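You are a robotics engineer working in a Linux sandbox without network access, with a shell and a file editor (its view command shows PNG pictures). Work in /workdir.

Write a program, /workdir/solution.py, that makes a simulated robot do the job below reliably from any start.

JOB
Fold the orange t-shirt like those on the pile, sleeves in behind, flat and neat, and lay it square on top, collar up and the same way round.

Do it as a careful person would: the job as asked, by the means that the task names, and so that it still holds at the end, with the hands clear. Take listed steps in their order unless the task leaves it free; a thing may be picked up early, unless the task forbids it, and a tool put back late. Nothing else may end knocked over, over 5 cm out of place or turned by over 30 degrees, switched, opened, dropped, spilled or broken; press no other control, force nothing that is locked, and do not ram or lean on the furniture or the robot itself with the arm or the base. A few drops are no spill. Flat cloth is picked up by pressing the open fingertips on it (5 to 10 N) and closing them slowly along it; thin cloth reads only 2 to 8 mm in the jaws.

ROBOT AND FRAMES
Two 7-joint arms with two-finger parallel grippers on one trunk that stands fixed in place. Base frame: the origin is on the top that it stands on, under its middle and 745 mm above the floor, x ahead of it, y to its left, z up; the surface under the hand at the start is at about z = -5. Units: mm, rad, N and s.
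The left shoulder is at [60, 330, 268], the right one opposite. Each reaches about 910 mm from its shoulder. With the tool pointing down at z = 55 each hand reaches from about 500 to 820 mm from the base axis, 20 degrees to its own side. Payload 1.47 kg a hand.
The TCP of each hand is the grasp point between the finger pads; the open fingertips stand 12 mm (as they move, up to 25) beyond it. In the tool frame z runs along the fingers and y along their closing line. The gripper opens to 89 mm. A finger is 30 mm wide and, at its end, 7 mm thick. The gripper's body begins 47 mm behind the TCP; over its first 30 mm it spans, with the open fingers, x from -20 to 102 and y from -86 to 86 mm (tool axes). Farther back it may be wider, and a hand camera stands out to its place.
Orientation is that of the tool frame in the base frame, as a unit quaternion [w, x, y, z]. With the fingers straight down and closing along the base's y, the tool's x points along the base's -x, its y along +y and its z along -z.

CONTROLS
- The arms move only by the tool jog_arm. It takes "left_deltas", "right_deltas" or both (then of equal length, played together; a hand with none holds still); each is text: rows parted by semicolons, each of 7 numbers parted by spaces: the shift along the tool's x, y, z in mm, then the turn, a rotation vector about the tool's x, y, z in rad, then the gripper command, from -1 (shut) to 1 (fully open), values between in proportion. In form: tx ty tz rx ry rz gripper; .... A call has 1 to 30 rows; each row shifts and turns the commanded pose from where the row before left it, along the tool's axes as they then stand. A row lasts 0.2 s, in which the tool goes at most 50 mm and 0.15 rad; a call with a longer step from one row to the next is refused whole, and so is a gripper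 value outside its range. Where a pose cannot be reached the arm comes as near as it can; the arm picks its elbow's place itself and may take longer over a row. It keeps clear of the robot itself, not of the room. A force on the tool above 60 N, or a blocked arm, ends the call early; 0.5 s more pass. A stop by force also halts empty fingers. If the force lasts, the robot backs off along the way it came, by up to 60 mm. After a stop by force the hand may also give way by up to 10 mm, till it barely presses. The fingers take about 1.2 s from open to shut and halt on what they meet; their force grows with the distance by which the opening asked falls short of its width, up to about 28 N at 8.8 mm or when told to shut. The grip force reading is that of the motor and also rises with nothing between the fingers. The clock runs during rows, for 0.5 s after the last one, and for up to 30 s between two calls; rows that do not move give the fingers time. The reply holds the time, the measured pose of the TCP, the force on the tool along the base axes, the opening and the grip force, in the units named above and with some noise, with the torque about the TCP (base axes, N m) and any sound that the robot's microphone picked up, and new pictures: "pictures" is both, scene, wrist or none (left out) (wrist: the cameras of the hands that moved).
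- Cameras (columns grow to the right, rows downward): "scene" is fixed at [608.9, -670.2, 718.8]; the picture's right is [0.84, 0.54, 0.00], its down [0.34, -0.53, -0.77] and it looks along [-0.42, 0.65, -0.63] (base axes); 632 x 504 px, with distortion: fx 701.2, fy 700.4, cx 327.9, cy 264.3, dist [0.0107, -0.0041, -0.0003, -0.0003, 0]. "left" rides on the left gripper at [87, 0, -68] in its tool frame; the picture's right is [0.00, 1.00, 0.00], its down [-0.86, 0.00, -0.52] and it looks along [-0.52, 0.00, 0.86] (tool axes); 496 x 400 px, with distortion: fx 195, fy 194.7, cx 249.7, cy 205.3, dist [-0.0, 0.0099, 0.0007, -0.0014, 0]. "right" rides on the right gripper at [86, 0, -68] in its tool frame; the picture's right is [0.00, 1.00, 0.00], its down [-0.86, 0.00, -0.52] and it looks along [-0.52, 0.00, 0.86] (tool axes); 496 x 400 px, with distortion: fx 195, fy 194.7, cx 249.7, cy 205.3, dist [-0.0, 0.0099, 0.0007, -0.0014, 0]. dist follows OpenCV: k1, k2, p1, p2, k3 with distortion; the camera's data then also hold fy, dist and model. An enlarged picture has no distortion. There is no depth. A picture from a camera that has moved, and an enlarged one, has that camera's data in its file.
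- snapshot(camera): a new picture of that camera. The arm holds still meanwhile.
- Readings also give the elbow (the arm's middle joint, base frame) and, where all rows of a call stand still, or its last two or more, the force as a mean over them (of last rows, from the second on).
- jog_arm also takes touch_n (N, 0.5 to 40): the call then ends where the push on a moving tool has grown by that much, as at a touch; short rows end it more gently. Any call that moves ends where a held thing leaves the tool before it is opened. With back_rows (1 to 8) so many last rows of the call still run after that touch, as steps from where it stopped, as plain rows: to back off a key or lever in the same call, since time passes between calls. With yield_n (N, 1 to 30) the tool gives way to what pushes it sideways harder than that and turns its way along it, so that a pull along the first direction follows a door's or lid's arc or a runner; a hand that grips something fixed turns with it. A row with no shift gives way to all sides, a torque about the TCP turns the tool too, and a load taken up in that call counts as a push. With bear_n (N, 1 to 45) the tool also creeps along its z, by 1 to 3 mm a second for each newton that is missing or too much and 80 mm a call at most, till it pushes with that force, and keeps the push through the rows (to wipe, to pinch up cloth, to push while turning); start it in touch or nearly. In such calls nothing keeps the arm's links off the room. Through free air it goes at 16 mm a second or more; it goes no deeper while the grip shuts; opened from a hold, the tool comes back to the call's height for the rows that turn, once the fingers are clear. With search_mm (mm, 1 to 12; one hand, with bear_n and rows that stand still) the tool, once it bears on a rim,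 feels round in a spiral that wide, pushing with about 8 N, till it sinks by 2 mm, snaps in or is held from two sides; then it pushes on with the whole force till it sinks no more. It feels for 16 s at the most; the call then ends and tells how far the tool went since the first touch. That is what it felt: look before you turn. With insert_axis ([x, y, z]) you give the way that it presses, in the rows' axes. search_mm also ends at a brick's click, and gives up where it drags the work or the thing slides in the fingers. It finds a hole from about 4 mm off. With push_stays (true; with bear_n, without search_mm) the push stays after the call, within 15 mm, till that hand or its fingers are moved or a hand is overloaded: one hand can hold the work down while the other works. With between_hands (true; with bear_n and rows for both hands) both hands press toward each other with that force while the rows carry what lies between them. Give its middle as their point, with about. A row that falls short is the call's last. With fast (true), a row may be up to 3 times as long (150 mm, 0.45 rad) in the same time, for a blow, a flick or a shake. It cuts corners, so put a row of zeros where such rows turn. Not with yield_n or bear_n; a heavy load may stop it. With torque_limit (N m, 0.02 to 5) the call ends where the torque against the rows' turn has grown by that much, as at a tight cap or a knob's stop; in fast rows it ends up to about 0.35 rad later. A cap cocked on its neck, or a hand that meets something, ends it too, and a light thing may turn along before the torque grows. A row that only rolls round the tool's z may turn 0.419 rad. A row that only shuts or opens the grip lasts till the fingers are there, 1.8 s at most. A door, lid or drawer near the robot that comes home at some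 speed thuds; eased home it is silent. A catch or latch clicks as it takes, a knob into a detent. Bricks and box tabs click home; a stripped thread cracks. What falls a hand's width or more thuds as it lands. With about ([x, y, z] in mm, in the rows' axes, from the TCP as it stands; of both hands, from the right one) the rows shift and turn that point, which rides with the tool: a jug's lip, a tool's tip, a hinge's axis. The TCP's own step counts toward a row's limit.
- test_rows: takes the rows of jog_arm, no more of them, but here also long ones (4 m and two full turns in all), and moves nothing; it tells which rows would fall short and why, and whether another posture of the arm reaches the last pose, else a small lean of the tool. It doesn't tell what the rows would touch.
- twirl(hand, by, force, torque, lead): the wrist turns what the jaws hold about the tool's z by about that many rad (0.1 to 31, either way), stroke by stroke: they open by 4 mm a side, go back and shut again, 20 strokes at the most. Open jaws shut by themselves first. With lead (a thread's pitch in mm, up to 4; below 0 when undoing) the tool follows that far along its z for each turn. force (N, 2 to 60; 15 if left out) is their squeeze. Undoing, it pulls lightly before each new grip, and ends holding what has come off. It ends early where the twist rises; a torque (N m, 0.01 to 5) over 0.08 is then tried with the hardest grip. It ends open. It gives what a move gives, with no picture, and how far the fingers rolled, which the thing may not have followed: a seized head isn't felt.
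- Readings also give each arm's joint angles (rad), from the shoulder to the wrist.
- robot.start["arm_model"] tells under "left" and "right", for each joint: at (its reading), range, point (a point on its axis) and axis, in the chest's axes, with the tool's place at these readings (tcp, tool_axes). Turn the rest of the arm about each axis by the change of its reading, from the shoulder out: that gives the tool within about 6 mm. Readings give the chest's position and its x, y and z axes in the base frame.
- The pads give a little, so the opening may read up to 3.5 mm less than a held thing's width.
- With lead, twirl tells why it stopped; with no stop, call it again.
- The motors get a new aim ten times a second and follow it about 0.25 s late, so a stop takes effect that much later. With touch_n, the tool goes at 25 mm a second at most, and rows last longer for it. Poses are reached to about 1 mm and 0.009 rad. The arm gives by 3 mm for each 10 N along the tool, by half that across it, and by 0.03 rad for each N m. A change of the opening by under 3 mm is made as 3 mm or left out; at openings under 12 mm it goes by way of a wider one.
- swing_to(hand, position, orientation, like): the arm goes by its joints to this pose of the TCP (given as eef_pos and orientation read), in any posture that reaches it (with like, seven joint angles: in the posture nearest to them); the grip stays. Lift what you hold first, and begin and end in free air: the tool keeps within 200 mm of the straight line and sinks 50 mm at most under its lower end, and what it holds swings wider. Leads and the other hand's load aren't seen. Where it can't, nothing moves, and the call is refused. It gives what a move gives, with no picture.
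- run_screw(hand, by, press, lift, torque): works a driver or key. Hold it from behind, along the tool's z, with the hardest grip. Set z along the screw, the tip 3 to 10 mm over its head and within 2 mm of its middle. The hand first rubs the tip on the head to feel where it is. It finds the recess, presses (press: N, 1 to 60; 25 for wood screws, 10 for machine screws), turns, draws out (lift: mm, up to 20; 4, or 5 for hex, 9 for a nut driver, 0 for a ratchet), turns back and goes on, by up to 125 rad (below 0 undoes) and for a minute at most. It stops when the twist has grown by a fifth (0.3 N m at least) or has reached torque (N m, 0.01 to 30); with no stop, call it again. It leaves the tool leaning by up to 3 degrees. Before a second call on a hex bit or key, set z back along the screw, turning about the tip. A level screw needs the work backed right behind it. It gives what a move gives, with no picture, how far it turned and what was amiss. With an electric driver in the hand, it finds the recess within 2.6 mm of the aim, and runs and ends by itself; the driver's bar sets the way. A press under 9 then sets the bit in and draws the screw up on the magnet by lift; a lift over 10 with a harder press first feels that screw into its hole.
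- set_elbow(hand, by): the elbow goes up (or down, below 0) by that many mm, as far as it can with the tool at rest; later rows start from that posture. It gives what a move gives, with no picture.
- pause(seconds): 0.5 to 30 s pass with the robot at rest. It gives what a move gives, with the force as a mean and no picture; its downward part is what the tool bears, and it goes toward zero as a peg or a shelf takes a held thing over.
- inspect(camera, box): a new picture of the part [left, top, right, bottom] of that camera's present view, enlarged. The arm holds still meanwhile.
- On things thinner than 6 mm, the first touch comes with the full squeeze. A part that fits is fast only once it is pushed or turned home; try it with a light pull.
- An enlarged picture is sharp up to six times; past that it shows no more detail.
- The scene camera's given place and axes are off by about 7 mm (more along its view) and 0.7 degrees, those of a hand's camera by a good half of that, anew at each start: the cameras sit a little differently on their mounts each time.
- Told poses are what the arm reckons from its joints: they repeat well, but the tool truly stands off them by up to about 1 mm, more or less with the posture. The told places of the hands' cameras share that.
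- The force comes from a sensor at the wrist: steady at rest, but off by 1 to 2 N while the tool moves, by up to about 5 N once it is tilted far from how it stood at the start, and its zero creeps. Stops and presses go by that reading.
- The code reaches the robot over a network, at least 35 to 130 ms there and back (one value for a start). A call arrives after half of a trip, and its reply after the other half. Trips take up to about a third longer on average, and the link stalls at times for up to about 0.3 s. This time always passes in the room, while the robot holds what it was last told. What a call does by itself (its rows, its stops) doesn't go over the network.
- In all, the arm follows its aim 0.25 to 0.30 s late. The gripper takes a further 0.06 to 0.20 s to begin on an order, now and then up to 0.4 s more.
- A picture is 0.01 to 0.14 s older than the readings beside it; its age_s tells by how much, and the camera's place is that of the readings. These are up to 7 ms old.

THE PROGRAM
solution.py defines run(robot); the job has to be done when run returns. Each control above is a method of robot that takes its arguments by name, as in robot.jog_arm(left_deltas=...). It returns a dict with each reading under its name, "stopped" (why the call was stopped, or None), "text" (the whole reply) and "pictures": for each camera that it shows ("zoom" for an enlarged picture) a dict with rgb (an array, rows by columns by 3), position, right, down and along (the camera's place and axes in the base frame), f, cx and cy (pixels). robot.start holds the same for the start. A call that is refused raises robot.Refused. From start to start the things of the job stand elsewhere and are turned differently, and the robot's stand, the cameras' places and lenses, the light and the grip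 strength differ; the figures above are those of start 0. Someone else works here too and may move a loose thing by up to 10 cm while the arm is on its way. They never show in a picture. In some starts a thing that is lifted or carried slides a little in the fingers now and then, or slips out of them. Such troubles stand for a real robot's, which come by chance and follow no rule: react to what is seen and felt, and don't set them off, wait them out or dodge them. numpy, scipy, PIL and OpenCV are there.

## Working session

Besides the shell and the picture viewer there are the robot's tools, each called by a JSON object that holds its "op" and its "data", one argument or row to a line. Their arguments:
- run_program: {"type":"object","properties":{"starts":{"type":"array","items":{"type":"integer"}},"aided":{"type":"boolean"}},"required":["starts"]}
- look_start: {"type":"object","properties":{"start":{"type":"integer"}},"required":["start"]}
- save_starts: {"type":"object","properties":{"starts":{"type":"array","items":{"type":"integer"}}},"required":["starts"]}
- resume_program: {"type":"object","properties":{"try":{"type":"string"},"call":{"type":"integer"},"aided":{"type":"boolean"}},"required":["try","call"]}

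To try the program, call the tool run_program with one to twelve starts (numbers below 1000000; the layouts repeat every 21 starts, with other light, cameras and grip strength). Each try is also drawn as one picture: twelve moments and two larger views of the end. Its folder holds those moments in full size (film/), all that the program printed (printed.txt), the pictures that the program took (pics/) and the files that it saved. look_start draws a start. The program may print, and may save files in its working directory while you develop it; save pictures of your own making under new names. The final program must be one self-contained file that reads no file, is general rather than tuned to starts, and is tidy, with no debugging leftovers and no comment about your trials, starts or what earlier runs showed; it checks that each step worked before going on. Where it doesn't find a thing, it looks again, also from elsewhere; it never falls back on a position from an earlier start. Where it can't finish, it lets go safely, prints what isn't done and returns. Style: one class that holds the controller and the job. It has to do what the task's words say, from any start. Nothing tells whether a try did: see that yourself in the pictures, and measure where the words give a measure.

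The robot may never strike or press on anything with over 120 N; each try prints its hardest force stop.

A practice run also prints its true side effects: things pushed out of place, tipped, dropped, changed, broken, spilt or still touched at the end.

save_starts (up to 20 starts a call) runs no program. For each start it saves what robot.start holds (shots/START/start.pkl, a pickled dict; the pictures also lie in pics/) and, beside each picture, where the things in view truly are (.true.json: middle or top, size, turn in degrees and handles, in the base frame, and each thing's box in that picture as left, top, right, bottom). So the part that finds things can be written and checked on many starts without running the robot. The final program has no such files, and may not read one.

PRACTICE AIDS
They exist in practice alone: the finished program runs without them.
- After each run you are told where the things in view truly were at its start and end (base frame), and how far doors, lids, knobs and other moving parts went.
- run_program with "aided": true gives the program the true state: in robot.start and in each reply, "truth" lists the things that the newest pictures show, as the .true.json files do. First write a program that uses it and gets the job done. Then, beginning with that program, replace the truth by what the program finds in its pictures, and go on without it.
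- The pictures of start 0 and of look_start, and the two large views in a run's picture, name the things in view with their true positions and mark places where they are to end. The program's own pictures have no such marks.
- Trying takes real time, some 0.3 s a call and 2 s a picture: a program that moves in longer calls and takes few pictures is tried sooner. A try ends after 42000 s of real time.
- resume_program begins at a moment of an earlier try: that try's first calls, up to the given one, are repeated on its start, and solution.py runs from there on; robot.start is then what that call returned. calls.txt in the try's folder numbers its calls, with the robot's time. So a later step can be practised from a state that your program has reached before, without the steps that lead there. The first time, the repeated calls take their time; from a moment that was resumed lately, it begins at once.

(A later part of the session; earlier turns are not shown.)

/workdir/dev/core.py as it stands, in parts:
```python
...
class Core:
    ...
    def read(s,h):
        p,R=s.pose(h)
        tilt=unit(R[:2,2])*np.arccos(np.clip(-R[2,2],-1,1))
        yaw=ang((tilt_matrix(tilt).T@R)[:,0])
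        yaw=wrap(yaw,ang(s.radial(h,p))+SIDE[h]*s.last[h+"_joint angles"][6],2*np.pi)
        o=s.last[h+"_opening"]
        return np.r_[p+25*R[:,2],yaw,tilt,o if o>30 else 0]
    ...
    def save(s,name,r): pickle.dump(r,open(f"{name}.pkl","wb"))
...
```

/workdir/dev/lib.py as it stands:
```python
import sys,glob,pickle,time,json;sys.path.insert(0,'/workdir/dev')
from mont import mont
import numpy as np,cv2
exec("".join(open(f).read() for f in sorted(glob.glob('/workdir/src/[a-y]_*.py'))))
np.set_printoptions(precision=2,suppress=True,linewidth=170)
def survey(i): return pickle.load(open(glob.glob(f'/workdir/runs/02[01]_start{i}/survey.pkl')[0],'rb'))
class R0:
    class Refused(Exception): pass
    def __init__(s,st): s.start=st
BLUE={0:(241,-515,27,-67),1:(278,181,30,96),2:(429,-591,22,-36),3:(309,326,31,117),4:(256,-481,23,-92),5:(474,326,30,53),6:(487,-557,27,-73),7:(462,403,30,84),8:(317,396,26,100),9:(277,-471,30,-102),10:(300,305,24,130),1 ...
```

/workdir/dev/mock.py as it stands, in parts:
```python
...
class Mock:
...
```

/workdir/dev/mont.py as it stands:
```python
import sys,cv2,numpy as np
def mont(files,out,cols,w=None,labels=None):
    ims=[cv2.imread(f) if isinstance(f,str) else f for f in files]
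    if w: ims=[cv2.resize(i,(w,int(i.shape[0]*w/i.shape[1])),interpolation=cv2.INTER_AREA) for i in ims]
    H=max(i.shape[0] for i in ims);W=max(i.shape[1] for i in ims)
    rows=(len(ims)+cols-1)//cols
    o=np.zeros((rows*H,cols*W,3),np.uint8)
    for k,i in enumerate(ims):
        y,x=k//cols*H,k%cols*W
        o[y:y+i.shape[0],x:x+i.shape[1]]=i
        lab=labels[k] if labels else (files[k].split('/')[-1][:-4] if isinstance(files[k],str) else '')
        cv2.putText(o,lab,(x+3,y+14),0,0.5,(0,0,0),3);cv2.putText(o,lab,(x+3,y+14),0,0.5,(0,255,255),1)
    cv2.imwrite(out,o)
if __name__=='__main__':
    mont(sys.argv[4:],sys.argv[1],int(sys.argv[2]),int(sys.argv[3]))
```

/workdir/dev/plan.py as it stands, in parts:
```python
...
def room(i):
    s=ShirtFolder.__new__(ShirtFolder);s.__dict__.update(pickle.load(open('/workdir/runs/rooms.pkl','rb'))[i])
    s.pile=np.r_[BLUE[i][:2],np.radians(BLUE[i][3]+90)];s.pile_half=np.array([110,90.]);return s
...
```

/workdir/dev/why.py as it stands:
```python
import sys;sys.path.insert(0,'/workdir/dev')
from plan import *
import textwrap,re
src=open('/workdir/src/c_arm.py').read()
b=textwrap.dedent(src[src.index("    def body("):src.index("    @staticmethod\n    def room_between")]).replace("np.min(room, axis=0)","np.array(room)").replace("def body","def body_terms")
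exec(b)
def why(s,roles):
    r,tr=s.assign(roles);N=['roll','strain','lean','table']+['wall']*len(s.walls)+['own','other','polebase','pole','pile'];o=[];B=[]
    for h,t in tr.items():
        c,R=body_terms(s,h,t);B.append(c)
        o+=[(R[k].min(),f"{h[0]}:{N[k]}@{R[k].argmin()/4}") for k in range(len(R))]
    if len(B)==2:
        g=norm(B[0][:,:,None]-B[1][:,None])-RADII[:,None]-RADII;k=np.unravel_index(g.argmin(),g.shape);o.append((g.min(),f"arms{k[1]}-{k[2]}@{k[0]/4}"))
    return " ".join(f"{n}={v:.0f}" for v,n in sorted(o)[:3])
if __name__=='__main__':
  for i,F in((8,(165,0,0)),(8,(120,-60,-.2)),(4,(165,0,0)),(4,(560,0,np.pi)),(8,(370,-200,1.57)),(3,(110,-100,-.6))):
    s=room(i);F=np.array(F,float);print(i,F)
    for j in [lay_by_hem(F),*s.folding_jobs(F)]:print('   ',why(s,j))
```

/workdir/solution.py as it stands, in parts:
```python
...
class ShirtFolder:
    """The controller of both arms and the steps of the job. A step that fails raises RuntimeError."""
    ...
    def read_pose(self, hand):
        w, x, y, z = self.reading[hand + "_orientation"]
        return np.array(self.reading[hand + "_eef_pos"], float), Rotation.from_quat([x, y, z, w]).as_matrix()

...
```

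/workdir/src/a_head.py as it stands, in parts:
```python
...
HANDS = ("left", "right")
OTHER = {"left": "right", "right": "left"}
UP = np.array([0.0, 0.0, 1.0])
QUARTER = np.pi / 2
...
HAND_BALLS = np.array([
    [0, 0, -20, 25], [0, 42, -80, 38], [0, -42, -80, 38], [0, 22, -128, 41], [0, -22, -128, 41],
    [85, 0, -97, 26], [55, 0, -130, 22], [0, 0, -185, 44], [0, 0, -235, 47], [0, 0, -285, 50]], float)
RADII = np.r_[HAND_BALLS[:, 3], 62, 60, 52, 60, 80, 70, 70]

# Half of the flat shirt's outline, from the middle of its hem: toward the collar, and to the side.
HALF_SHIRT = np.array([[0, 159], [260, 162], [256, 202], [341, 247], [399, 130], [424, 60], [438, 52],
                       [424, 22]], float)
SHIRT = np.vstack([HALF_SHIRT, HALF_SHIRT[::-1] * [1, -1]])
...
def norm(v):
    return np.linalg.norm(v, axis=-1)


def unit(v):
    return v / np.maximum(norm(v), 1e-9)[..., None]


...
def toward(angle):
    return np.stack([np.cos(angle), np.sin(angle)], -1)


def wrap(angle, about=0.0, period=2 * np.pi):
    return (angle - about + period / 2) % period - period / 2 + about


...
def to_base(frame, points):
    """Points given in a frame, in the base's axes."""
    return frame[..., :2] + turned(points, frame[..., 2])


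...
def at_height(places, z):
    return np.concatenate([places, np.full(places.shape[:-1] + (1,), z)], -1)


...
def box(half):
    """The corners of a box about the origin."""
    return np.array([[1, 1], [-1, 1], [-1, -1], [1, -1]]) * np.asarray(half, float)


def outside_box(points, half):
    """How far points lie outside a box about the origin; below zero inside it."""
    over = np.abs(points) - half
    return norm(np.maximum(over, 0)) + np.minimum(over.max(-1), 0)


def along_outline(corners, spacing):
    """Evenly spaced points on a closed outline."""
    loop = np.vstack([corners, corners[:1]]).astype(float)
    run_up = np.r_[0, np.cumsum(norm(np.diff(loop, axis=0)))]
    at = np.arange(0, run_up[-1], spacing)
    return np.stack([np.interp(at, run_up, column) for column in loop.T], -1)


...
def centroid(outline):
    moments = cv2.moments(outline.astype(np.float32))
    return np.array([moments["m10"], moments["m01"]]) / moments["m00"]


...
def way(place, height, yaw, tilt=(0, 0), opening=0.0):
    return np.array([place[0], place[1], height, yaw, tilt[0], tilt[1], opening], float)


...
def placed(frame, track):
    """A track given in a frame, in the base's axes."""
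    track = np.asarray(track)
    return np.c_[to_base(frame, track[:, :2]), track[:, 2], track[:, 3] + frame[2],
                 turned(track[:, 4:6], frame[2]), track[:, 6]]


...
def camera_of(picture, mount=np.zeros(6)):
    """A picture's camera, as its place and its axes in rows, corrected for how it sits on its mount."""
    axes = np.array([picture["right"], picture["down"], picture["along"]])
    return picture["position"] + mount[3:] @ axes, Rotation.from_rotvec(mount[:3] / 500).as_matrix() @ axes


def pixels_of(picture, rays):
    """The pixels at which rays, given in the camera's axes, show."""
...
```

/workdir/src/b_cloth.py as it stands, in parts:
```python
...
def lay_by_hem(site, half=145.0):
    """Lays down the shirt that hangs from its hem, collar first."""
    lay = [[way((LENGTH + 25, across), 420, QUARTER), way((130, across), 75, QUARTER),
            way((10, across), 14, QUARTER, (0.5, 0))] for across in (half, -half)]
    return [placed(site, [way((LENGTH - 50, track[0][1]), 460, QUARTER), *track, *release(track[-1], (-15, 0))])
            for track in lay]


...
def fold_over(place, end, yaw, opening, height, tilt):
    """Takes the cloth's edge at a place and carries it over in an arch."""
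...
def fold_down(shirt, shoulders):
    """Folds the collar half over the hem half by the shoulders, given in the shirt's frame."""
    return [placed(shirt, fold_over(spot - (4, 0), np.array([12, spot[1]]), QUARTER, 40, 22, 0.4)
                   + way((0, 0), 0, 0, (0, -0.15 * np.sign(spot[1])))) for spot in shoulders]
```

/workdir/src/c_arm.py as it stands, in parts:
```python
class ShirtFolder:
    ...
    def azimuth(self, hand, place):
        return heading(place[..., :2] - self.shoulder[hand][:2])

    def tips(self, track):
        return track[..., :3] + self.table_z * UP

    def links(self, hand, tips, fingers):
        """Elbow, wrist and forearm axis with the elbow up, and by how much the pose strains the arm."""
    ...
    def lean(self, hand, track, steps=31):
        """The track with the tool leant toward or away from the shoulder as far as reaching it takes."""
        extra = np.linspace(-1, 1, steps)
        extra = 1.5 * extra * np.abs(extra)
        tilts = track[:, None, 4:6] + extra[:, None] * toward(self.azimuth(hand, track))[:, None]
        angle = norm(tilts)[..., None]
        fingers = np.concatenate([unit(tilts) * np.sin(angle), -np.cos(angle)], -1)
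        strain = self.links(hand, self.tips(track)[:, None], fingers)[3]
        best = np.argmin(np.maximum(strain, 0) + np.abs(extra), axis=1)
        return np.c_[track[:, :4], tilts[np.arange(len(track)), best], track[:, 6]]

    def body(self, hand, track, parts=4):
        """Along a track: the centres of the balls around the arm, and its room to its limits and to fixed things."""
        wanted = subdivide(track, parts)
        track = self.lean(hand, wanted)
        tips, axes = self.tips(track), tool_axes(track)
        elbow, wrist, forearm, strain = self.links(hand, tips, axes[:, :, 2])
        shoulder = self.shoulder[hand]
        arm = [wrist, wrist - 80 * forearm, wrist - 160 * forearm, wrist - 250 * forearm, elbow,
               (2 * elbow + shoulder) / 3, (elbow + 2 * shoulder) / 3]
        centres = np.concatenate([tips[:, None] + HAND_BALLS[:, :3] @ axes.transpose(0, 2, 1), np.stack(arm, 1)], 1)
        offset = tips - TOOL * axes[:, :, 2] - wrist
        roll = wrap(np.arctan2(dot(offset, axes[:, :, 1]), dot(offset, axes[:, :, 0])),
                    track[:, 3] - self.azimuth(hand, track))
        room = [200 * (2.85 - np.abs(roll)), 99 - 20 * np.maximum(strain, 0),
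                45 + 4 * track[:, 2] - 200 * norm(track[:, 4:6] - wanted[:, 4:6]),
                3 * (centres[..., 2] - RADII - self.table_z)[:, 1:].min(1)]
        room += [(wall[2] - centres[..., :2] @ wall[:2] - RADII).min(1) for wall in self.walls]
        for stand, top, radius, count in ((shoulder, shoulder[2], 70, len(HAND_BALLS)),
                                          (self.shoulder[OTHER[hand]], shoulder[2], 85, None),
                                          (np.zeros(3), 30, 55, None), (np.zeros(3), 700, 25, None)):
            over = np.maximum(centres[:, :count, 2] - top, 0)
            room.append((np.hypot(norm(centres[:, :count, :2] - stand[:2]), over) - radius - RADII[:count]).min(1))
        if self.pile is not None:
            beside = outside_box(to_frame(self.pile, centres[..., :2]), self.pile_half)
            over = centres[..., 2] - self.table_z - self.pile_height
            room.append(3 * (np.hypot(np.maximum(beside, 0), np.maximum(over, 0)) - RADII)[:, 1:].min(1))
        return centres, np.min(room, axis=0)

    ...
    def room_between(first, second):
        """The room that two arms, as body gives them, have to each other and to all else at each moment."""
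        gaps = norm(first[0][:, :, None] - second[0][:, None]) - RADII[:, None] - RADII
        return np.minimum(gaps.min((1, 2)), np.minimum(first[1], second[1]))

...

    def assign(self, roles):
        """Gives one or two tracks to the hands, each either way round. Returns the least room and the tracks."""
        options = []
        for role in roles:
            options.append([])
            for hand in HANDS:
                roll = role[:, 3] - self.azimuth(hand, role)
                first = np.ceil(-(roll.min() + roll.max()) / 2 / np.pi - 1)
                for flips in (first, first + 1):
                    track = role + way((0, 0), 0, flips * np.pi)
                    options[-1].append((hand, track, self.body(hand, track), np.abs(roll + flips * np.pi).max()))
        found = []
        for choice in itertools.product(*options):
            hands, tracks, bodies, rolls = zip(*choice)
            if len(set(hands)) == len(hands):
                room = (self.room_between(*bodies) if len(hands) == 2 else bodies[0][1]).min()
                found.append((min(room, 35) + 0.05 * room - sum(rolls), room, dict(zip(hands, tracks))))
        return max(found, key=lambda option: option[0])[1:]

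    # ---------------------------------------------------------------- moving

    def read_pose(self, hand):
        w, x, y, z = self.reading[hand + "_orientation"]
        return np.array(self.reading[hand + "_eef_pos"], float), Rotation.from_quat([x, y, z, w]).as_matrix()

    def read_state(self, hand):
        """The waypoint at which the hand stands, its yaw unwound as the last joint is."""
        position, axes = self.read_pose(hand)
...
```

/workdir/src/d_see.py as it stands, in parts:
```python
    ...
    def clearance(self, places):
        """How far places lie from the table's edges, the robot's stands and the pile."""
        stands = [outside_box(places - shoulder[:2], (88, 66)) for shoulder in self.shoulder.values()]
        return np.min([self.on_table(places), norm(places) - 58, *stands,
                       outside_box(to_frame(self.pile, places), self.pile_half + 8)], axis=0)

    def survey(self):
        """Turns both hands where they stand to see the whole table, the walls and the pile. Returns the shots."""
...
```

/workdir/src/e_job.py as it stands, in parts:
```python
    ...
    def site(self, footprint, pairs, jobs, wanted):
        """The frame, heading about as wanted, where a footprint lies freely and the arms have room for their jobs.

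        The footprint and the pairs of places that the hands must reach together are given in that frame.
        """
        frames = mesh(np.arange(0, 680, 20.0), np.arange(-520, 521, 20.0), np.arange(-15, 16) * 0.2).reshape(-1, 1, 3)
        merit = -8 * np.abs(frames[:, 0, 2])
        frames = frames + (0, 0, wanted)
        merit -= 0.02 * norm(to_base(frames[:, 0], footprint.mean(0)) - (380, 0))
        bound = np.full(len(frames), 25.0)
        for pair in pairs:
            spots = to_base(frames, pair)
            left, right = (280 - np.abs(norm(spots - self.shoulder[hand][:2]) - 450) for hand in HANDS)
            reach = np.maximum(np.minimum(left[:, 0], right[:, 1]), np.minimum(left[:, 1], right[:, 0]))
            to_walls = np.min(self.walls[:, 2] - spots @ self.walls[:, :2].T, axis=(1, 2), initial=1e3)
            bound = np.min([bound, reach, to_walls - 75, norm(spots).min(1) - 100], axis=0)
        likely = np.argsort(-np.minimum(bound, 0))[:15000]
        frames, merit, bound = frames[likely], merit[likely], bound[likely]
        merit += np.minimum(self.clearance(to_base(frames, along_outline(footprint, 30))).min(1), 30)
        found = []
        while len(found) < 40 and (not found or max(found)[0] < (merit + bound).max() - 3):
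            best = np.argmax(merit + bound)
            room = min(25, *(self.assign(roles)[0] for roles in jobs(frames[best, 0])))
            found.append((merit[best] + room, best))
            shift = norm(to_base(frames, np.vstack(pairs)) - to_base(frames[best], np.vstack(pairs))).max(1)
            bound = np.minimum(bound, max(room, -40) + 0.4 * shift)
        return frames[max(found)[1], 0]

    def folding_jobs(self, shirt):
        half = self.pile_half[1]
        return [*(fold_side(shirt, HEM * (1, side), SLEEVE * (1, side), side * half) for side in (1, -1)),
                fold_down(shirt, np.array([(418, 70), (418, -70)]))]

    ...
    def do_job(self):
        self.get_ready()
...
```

View /workdir/dev/m.png

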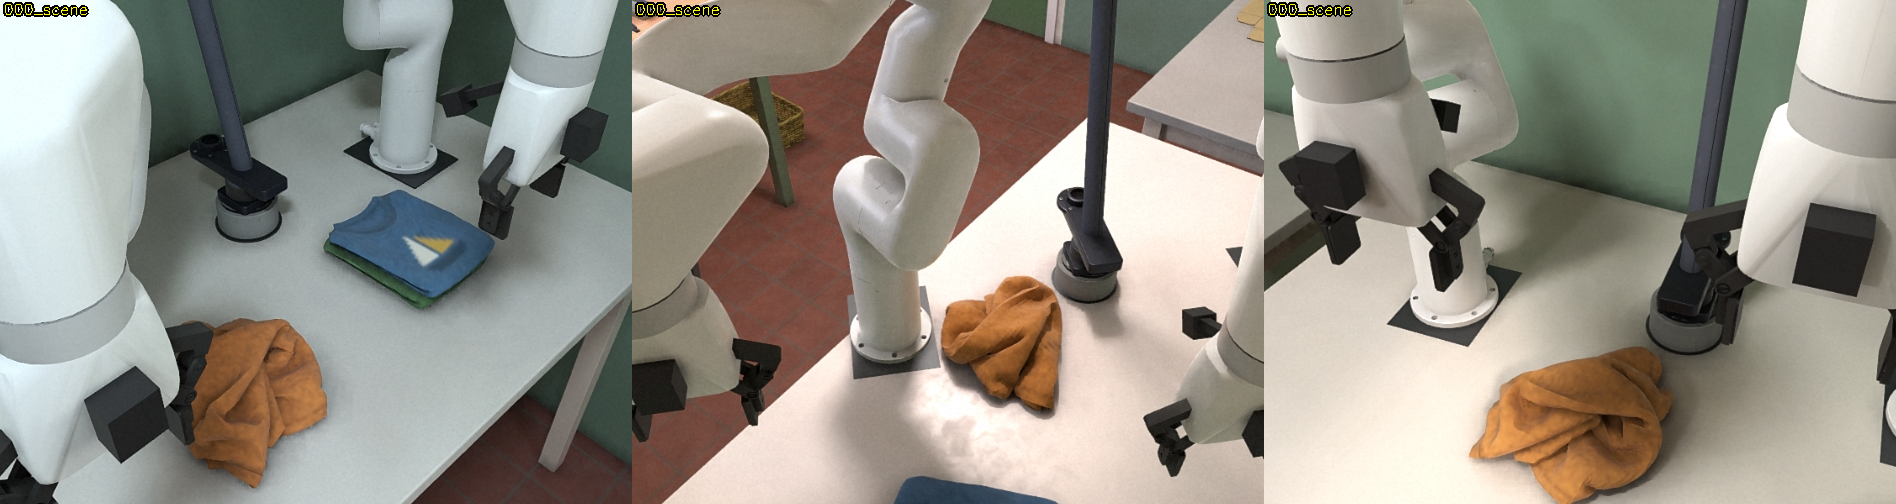

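```bash
cd /workdir && cat > /tmp/v4.py <<'E'
import sys;sys.path.insert(0,'dev')
from plan import *
ims=[]
for i,k,h in((12,0,'scene'),(15,0,'scene'),(12,3,'right'),(1,3,'left'),(0,3,'right'),(18,3,'left')):
    S=survey(i);s=room(i)
    p=S[k]['pictures'][h];c=camera_of(p,s.mount.get(h,np.zeros(6)))
    Z=2 if h=='scene' else 4
    im=cv2.resize(p['rgb'][...,::-1],None,fx=Z,fy=Z,interpolation=cv2.INTER_CUBIC);im=(255*(im/255.)**.7).astype(np.uint8)
    px=lambda P:((pixels_of(p,(P-c[0])@c[1].T)+.5)*Z).astype(np.int32)
    ring=toward(np.linspace(0,6.28,30))
    for P in [at_height(50*ring,s.table_z),at_height(50*ring,60),at_height(box((75,26))-(10,0),110)]+[at_height(16*ring,z) for z in(200,300,400,500)]+[at_height(63*ring+(60,y),0) for y in(330,-330)]:
        cv2.polylines(im,[px(P)],True,(0,255,255),1)
    u,v=px(np.array([[0,0,130.]]))[0];im=cv2.copyMakeBorder(im,250,250,250,250,0);ims.append(im[v:v+500,u:u+500])
mont(ims,'dev/m.png',3,420)
E
python3 /tmp/v4.py
```

```text
(no output)
```

View /workdir/dev/m.png

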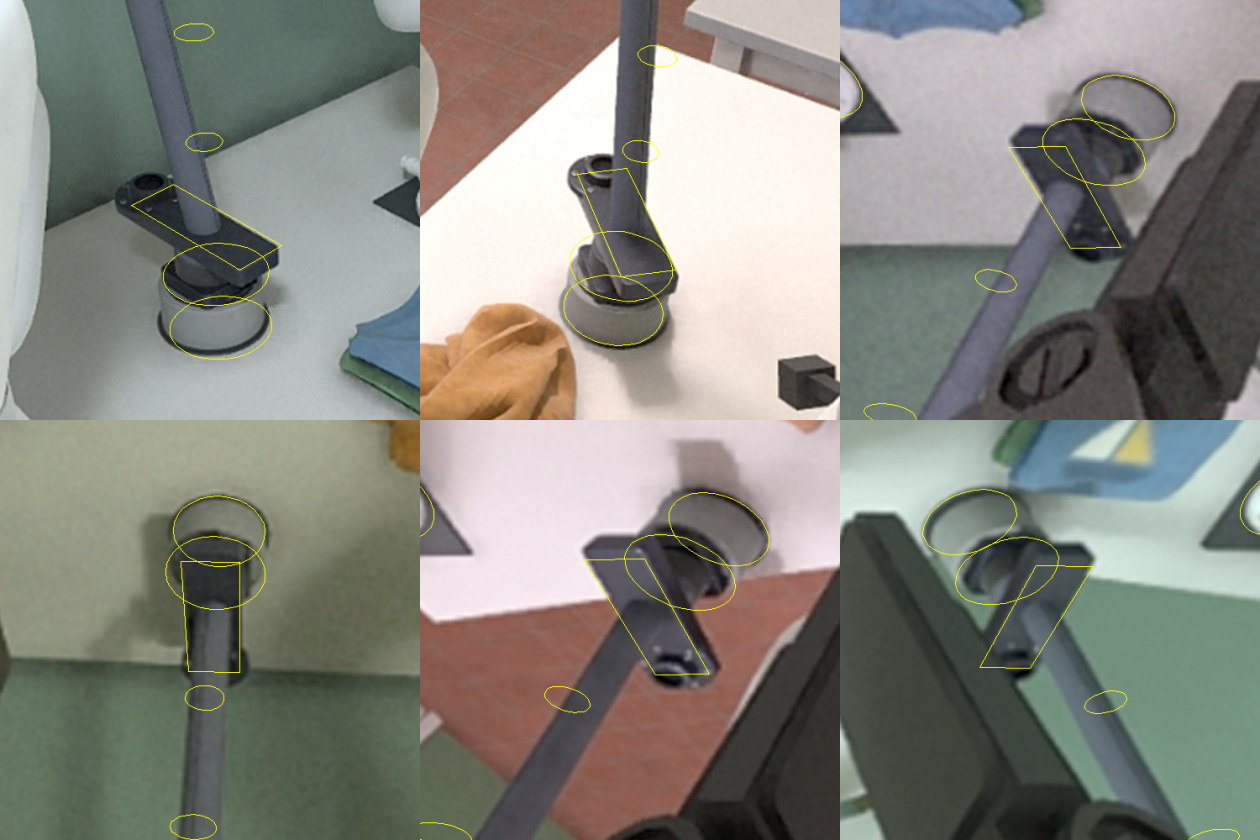

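```bash
cd /workdir && python3 - <<'E'
def sub(f,a,b):
    s=open(f).read();assert a in s,a;open(f,'w').write(s.replace(a,b))
f='src/c_arm.py'
s=open(f).read()
a=s.index("        for stand, top, radius, count in");b=s.index("        if self.pile is not None:")
s=s[:a]+'''        other = self.shoulder[OTHER[hand]]
        room.append((to_rod(centres, shoulder * (1 - UP), shoulder) - 66 - RADII)[:, :len(HAND_BALLS)].min(1))
        room += [(to_rod(centres, foot, top) - radius - RADII).min(1)
                 for foot, top, radius in ((other * (1 - UP), other, 75), *TRUNK)]
'''+s[b:]
a=s.index("        extra = np.linspace(-1, 1, steps)");b=s.index("    def body(")
s=s[:a]+'''        track, chosen = track.copy(), np.arange(len(track))
        for extra in (np.zeros(1), np.linspace(-1, 1, steps)):
            extra = 1.5 * extra * np.abs(extra)
            tilts = track[chosen, None, 4:6] + extra[:, None] * toward(self.azimuth(hand, track[chosen]))[:, None]
            angle = norm(tilts)[..., None]
            fingers = np.concatenate([unit(tilts) * np.sin(angle), -np.cos(angle)], -1)
            strain = np.maximum(self.links(hand, self.tips(track[chosen])[:, None], fingers)[3], 0)
            track[chosen, 4:6] = tilts[np.arange(len(chosen)), np.argmin(strain + np.abs(extra), axis=1)]
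            chosen = chosen[strain[:, 0] > 0]
            if not chosen.size:
                break
        return track

'''+s[b:]
a=s.index("    def assign(");b=s.index("    # ---------------------------------------------------------------- moving")
s=s[:a]+'''    def assign(self, roles):
        """Gives one or two tracks to the hands, either way round and less tilted if need be.

        Returns the least room along them and each hand's track.
        """
        options, found = [[] for _ in roles], []
        for tilt in (1, 0.6, 0.2):
            for (role, listed), hand in itertools.product(zip(roles, options), HANDS):
                roll = role[:, 3] - self.azimuth(hand, role)
                first = np.ceil(-(roll.min() + roll.max()) / 2 / np.pi - 1)
                for turn in np.pi * np.array([first, first + 1]):
                    if turn == wrap(0, -roll.mean(), np.pi) or np.abs(roll + turn).max() < 3:
                        track = np.c_[role[:, :3], role[:, 3] + turn, tilt * role[:, 4:6], role[:, 6]]
                        listed.append((hand, track, self.body(hand, track), tilt, np.abs(roll + turn).max()))
            for choice in itertools.product(*options):
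                hands, tracks, bodies, tilts, rolls = zip(*choice)
                if len(set(hands)) == len(hands) and min(tilts) == tilt:
                    room = (self.room_between(*bodies) if len(hands) == 2 else bodies[0][1]).min()
                    merit = min(room, 15) + 0.2 * min(room, 50) + 10 * sum(tilts) - sum(rolls)
                    found.append((merit, room, dict(zip(hands, tracks))))
            _, room, tracks = max(found, key=lambda option: option[0])
            if room > 15 or not np.vstack(roles)[:, 4:6].any():
                break
        return room, tracks

'''+s[b:]
s=s.replace("if turn == wrap(0, -roll.mean(), np.pi) or np.abs(roll + turn).max() < 3:","if np.abs(roll + turn).max() < max(3, np.ptp(roll) / 2 + 1.6):")
s=s.replace("def body(self, hand, track, parts=4):","def body(self, hand, track, parts=3):")
open(f,'w').write(s)
sub('src/a_head.py','RADII = np.r_[HAND_BALLS[:, 3], 62, 60, 52, 60, 80, 70, 70]\n','''RADII = np.r_[HAND_BALLS[:, 3], 62, 60, 52, 60, 80, 70, 70]

# The trunk's foot, bracket and mast, as rods: two ends and a radius.
TRUNK = (((0, 0, 0), (0, 0, 40), 55), ((-80, 0, 90), (45, 0, 90), 34), ((0, 0, 0), (-130, 0, 800), 20))
''')
sub('src/a_head.py','def along_outline(','''def to_rod(points, first, second):
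    """How far points lie from the line between two ends."""
    points, rod = points - first, np.subtract(second, first)
    return norm(points - np.clip(points @ rod / (rod @ rod), 0, 1)[..., None] * rod)


def along_outline(''')
sub('src/d_see.py',"outside_box(places - shoulder[:2], (88, 66))","norm(places - shoulder[:2]) - 68")
sub('src/b_cloth.py','''    return [placed(shirt, fold_over(spot - (4, 0), np.array([12, spot[1]]), QUARTER, 40, 22, 0.4)
                   + way((0, 0), 0, 0, (0, -0.15 * np.sign(spot[1])))) for spot in shoulders]''','''    tracks = [fold_over(spot - (4, 0), np.array([12, spot[1]]), QUARTER, 40, 22, 0.4) for spot in shoulders]
    for track in tracks:
        track[:, 5] = -0.15 * np.sign(track[0, 1])
    return [placed(shirt, track) for track in tracks]''')
sub('dev/why.py',"'polebase','pole'","'foot','bracket','mast'");sub('dev/why.py',"/4}","/3:.1f}")
E
cat > /tmp/opt.py <<'E'
import sys;sys.path.insert(0,'dev')
from why import *
# arm room of every job on a grid of frames, without walls or pile
s=room(8);s.walls=np.zeros((0,3));s.pile=None
F=[]
for th in np.radians(np.arange(0,181,15)):
  for cx in range(220,481,30):
    for cy in range(-210,211,42):
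        if th in(0,np.pi) and cy<0: continue
        f=np.r_[np.array([cx,cy])-225*toward(th),th];F.append(f)
F=F[int(sys.argv[1])::2];R=[]
for f in F:
    if norm(to_base(f,along_outline(SHIRT,20))).min()<50: R.append([-99]*4);continue
    R.append([s.assign(j)[0] for j in [lay_by_hem(f),*s.folding_jobs(f)]])
np.save(f'/tmp/opt{sys.argv[1]}.npy',np.c_[F,R])
E
export OMP_NUM_THREADS=1 OPENBLAS_NUM_THREADS=1; time (python3 /tmp/opt.py 0 & python3 /tmp/opt.py 1; wait); python3 - <<'E'
import numpy as np
A=np.vstack([np.load(f'/tmp/opt{k}.npy') for k in(0,1)]);th=np.degrees(A[:,2]).round();C=(A[:,:2]+225*np.c_[np.cos(A[:,2]),np.sin(A[:,2])]).round()
for row in (range(0,90,15),range(90,181,15)):
  print("    "+"".join(f"{t:<13}" for t in row))
  for cx in range(460,219,-30):
    o=""
    for t in row:
        for cy in range(210,-211,-42):
            k=np.flatnonzero((th==t)&(C[:,0]==cx)&(C[:,1]==(abs(cy) if t in(0,180) else cy)))[0];r=A[k,3:]
            o+="#" if r.min()>10 else "+" if r.min()>0 else "." if r.min()<-98 else "LabX"[r.argmin()]
        o+="  "
    print(cx,o)
E
```

```text
    0            15           30           45           60           75           
460 +XX+###+XX+  XLXX++++##b  XXX#+###+bb  .XXX+bb+bb.  .XXX++bbbb.  XLXa+++XXbb  
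430 LLXXX+XXXLL  LLXX+XX++#b  XX+++L###bb  XXX##+++bb.  .XX++#+aabb  XLaaa+aaaaa  
400 LLLXXXXXLLL  LLX+XXLLLLb  aX+XLLL+#Xb  XXLL+a++Xbb  XXaaa+aaaab  Laaaaaaaaaa  
370 LLLXXXXXLLL  LLaXXXLLLLa  aaXXLLaa+XX  XLLLaaa+XXL  XaaaaaaaLLL  aaaaaaaaaaa  
340 LLLXXXXXLLL  aaaXXXLLLLa  aaXXLLaaaXX  XXLLaaaXXXL  aaaaaaaaLLL  .aaaaaaaa..  
310 L.LXXXXXL.L  .aXXXXLLLLa  aXXXX..aLXX  XXXL.aaXXXX  aaaaaaaXL..  .aaaaaaaa..  
280 ...aXbXa...  aaXXb....LX  XXXX...LLXX  aXX...abXXX  aa..aaXXXX.  ..aaaaaL...  
250 ...........  aX.........  XXb.....Xa.  aX.....LXbb  a....aaXXa.  ...aaXaa...  
220 a.........a  ...........  XX......bb.  a......Xa..  a.....abbXa  .....aa....  
    90           105          120          135          150          165          180          
460 LLaXXXXXXXX  LL++XXXLLX.  L++++XLLLL.  bbb+##+LLL.  .bbbb+##LLX  .bbbbb+##+a  bbbb+++bbbb  
430 LaaaXXXXXXX  Laa++XXXLXX  a++++++LLL.  bb+#####LL.  bbbb+####LL  .bbbb+##++X  bX+#####+Xb  
400 aaaaaXXXaXX  aaa++aaa+XX  aa+aaa++LL.  L++#####aaa  bbb####+aaa  bbbb+##++XX  bXX+###+XXb  
370 aaaaaaaaaaa  aaaa+aaa++L  aLLaaa#++LL  Laaa####aaa  bXXX+#+aaaa  bXXXX+#aaXX  XXXX+#+XXXX  
340 .aaaaaaaaaa  aaaaaaaaaaL  aLaaaa+##aa  XXaa+##+aa.  XXXXX+Xaaaa  bXXXXXaaaXX  XXXX+#+XXXX  
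310 .aaaXaaaaaa  aaaaaa.aaaL  aXXa..a++aa  XXaaa++Xaaa  LXXXXXXaaaa  XXXXXXaaaaX  XXXXXXXXXXX  
280 .aaaXaa...a  aaaaa...aaL  XXXa...aaaa  .X...aXXXaa  LXXXXXXaa..  XXXXXXaaaaa  XXXXXXXXXXX  
250 .aaaXa....a  aXXX.....aa  X.X.....aXa  LX.....XXXa  X.......aa.  .XX........  X.XX.X.XX.X  
220 .aaaX......  XXXX.....aa  .XX......Xa  XL.......Xa  X.......Xaa  ...........  XX.......XX  
real	0m55.940s
user	1m47.920s
sys	0m0.186s
```

```bash
cd /workdir && cat > dev/ed.py <<'E'
def sub(f,a,b):
    f='/workdir/'+f;s=open(f).read();assert a in s,a;open(f,'w').write(s.replace(a,b))
def span(f,a,b,new):
    f='/workdir/'+f;s=open(f).read();i=s.index(a);j=s.index(b,i+1) if b else len(s);open(f,'w').write(s[:i]+new+s[j:])
E
cat > src/z_dev.py <<'E'


import pickle, os, sys, time, glob, traceback, json
class Tap:
    """counts and logs calls"""
    def __init__(s, robot):
        s.r = robot; s.start = robot.start; s.Refused = robot.Refused; s.n = 0; s.last = robot.start; s.t0 = time.time()
        s.out = open("log.txt", "w")
    def log(s, m): print(f"#{s.n} [{time.time()-s.t0:.0f}s t={s.last.get('t')}] {m}", file=s.out, flush=True)
    def __getattr__(s, name):
        def call(**kw):
            who = "<".join(f.name for f in traceback.extract_stack()[-2:-5:-1])
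            s.n += 1
            try: r = getattr(s.r, name)(**kw)
            except s.Refused as e: s.log(f"REFUSED {name} {e}"); raise
            s.last = r
            if "left_joint angles" in r:
                f = lambda v: " ".join(f"{x:.0f}" for x in v)
                sh = [x[x.find("("):] for x in r["text"].split("\n") if "out of reach" in x]
                s.log(f"  {who} {'STOP '+r['stopped'] if r['stopped'] else ''} " + " | ".join(f"{f(r[h+'_eef_pos'])} o={r[h+'_opening']} F={f(r[h+'_contact_force'])} j3={r[h+'_joint angles'][2]:.1f} j5={r[h+'_joint angles'][4]:.1f} j7={r[h+'_joint angles'][6]:.1f}" for h in HANDS) + (f" SHORT {sh}" if sh else ""))
            return r
        return call
def tstr(r):
    for t in r.get("truth", []):
        if t["name"].startswith("orange"):
            return f"own={np.array(t['own_corners']).astype(int).tolist()} neck={np.array(t['neck']).astype(int).tolist()} open={t['lies_open']} top={t['top_z']}"
class Dev(ShirtFolder):
    k = 0
    def look(s, places, height=4.0, *a, **kw):
        out = super().look(places, height, *a, **kw); r = s.robot.last
        name = next(f.name for f in traceback.extract_stack()[-2::-1] if f.name not in ("see_shirt", "look"))
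        s.k += 1; hand = min(HANDS, key=lambda h: norm(s.read_pose(h)[0] - r["pictures"]["zoom"]["position"]))
        pickle.dump(dict(pic=r["pictures"]["zoom"], truth=r.get("truth"), hand=hand, places=places, height=height, n=s.robot.n, t=r.get("t"),
                         state={k: v for k, v in s.__dict__.items() if k not in ("robot", "lens")}), open(f"{s.k:02d}_{name}.pkl", "wb"))
        s.robot.log(f"LOOK {s.k:02d}_{name} z={s.table_z:.1f} {tstr(r)}")
        return out
    def take_hold(s, roles, *a, **kw):
        r, t = s.assign(roles); s.robot.log(f"HOLD room={r:.0f} " + " ".join(f"{h}:{np.round(v[0,:2]).tolist()} yaw={v[0,3]:.1f} tilt={norm(v[-1,4:6]):.2f}" for h, v in t.items()))
        return super().take_hold(roles, *a, **kw)
def run(robot):
    tap = Tap(robot); n = int(os.getcwd().split("start")[-1])
    try:
        if "arm_model" in robot.start: s = Exp(tap); s.vary(n); s.do_job()
        else:
            d = pickle.load(open(glob.glob(f"/workdir/runs/{RESUME}*.pkl")[0], "rb"))
            s = Exp.__new__(Exp); s.__dict__.update(d["state"]); s.robot = tap; tap.n = d["n"]
            s.lens = {h: pickle.load(open("/workdir/shots/0/start.pkl", "rb"))["pictures"][h] for h in HANDS}
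            s.resumed()
    except Exception as e:
        tap.log("FAILED " + traceback.format_exc()); print("failed:", repr(e)[:150])
E
cat > dev/build.sh <<'E'
#!/bin/bash
cd /workdir; cat src/[a-y]_*.py src/z_dev.py dev/exp.py > solution.py; python3 -m py_compile solution.py; rm -rf __pycache__
E
chmod +x dev/build.sh
cat > dev/exp.py <<'E'
class Exp(Dev):
    def vary(s,n): pass
E
cat > dev/dry.py <<'E'
"""dry run of the job's motions with ideal cloth"""
import sys,os;os.environ['OMP_NUM_THREADS']=os.environ['OPENBLAS_NUM_THREADS']='1';sys.path.insert(0,'/workdir/dev')
from lib import *
import mock,traceback
exec(open('/workdir/solution.py').read())
ROOMS=pickle.load(open('/workdir/runs/rooms.pkl','rb'))
class Dry(Exp):
    def survey(s):
        st=dict(s.state)
        for f in(.8,-.4): s.move({h:[way(w,450,f*w[3],opening=89)] for h,w in st.items()})
        shots=[(h,r['pictures'][h]) for r in survey(s.i) for h in HANDS];s.read_room(shots);s.fake=None;return shots
    def read_room(s,shots):
        for k in('edges','walls','mount','white','pile','pile_half'): setattr(s,k,ROOMS[s.i][k])
    def move(s,tracks,**k):
        if 'touch_n' in k:
            (h,t),=tracks.items();t[0][2]=0 if t[0][2]<0 else 40;super().move(tracks);raise RuntimeError('touch')
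        super().move(tracks,**k)
    def look(s,*a,**k): s.warmth=lambda *a:None;ShirtFolder.look(s,*a,**k)
    def see_pile(s):
        s.look(to_base(s.pile,box(s.pile_half+25)));s.pile=np.r_[BLUE[s.i][:2],np.radians(BLUE[s.i][3]+90)];s.pile_half=np.array([108,89.])
    def site(s,*a,**k): s.lastsite=super().site(*a,**k);return s.lastsite
    def see_shirt(s,places,height=4):
        s.look(places);fr=sys._getframe(1);who=fr.f_code.co_name;L=fr.f_locals;pr=0
        if who=='trail_out': o=to_base(s.lastsite,[(0,0),(60,-30),(300,-40),(470,0),(300,50),(60,90),(60,30)])
        elif who=='lay_by_ends': o=to_base(L['site'],[(0,159),(0,-159),(240,-160),(290,-230),(290,230),(240,160)])
        elif who=='shake_out': o=to_base(L['site'],SHIRT[::-1])
        elif who=='fold_sides': o=cv2.convexHull(places.astype(np.float32))[:,0] if np.ptp(L['shape'][:,1])<200 else places[::-1]
        else: o=places;pr=2000*(who!='spread')
        s.shirt=along_outline(np.array(o,float),2);return s.shirt,pr
if __name__=='__main__':
  for n in map(int,sys.argv[1:]):
    os.makedirs(f'/tmp/mock/start{n}',exist_ok=True);os.chdir(f'/tmp/mock/start{n}')
    m=mock.Mock(n);m.nw=5;s=Dry(Tap(m));s.i=n%21;s.vary(n);t0=time.time()
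    try: s.do_job();print(n,'ok',m.st['t'],m.n,round(time.time()-t0),[l.split('room=')[1].split()[0] for l in open('log.txt') if 'HOLD' in l])
    except RuntimeError as e: print(n,'FAILED',e,[f.name for f in traceback.extract_tb(e.__traceback__)][2:])
E
python3 - <<'E'
import sys;sys.path.insert(0,'dev')
from ed import *
sub('src/e_job.py','''        merit += np.minimum(self.clearance(to_base(frames, along_outline(footprint, 30))).min(1), 30)
''','''        middle = centroid(footprint)
        cover = np.vstack([along_outline(middle + share * (footprint - middle), 35) for share in (1, 0.6, 0.2)])
        merit += np.minimum(self.clearance(to_base(frames, cover)).min(1), 30)
''')
sub('src/e_job.py','[:15000]','[:8000]')
E
dev/build.sh; (python3 dev/dry.py 0 4 2 17 > /tmp/o1 2>&1 & python3 dev/dry.py 9 16 6 18; wait; cat /tmp/o1) 2>&1 | tail -40
```

```text
9 FAILED the arms have no room for the next step ['fold_in_half', 'take_hold', 'take_hold']
call 11 right unreachable [  50. -348.  489.] [-3.   -1.03  0.    1.89  0.08  2.48 -2.48]
16 FAILED the arms have no room for the next step ['fold_sides', 'take_hold', 'take_hold']
6 FAILED there is no free way for the arms ['spread', 'shake_out', 'see_shirt', 'look', 'look', 'approach', 'travel']
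18 FAILED there is no free way for the arms ['spread', 'shake_out', 'see_shirt', 'look', 'look', 'approach', 'travel']
call 41 collision -1.9823515070616509 {'left': array([310., 185., 120.]), 'right': array([214.,  77., 144.])}
0 ok 150.4 52 8 ['26', '37', '36', '24', '30', '14', '66']
call 41 collision -6.473257805292363 {'left': array([192., -99., 120.]), 'right': array([ 311., -186.,  120.])}
call 42 collision -6.390900409624848 {'left': array([192., -99.,  82.]), 'right': array([ 311., -186.,   82.])}
4 ok 143.6 52 8 ['57', '24', '36', '36', '24', '13', '60']
2 FAILED the arms have no room for the next step ['spread', 'shake_out', 'take_hold', 'take_hold']
17 FAILED the arms have no room for the next step ['spread', 'shake_out', 'take_hold', 'take_hold']
```

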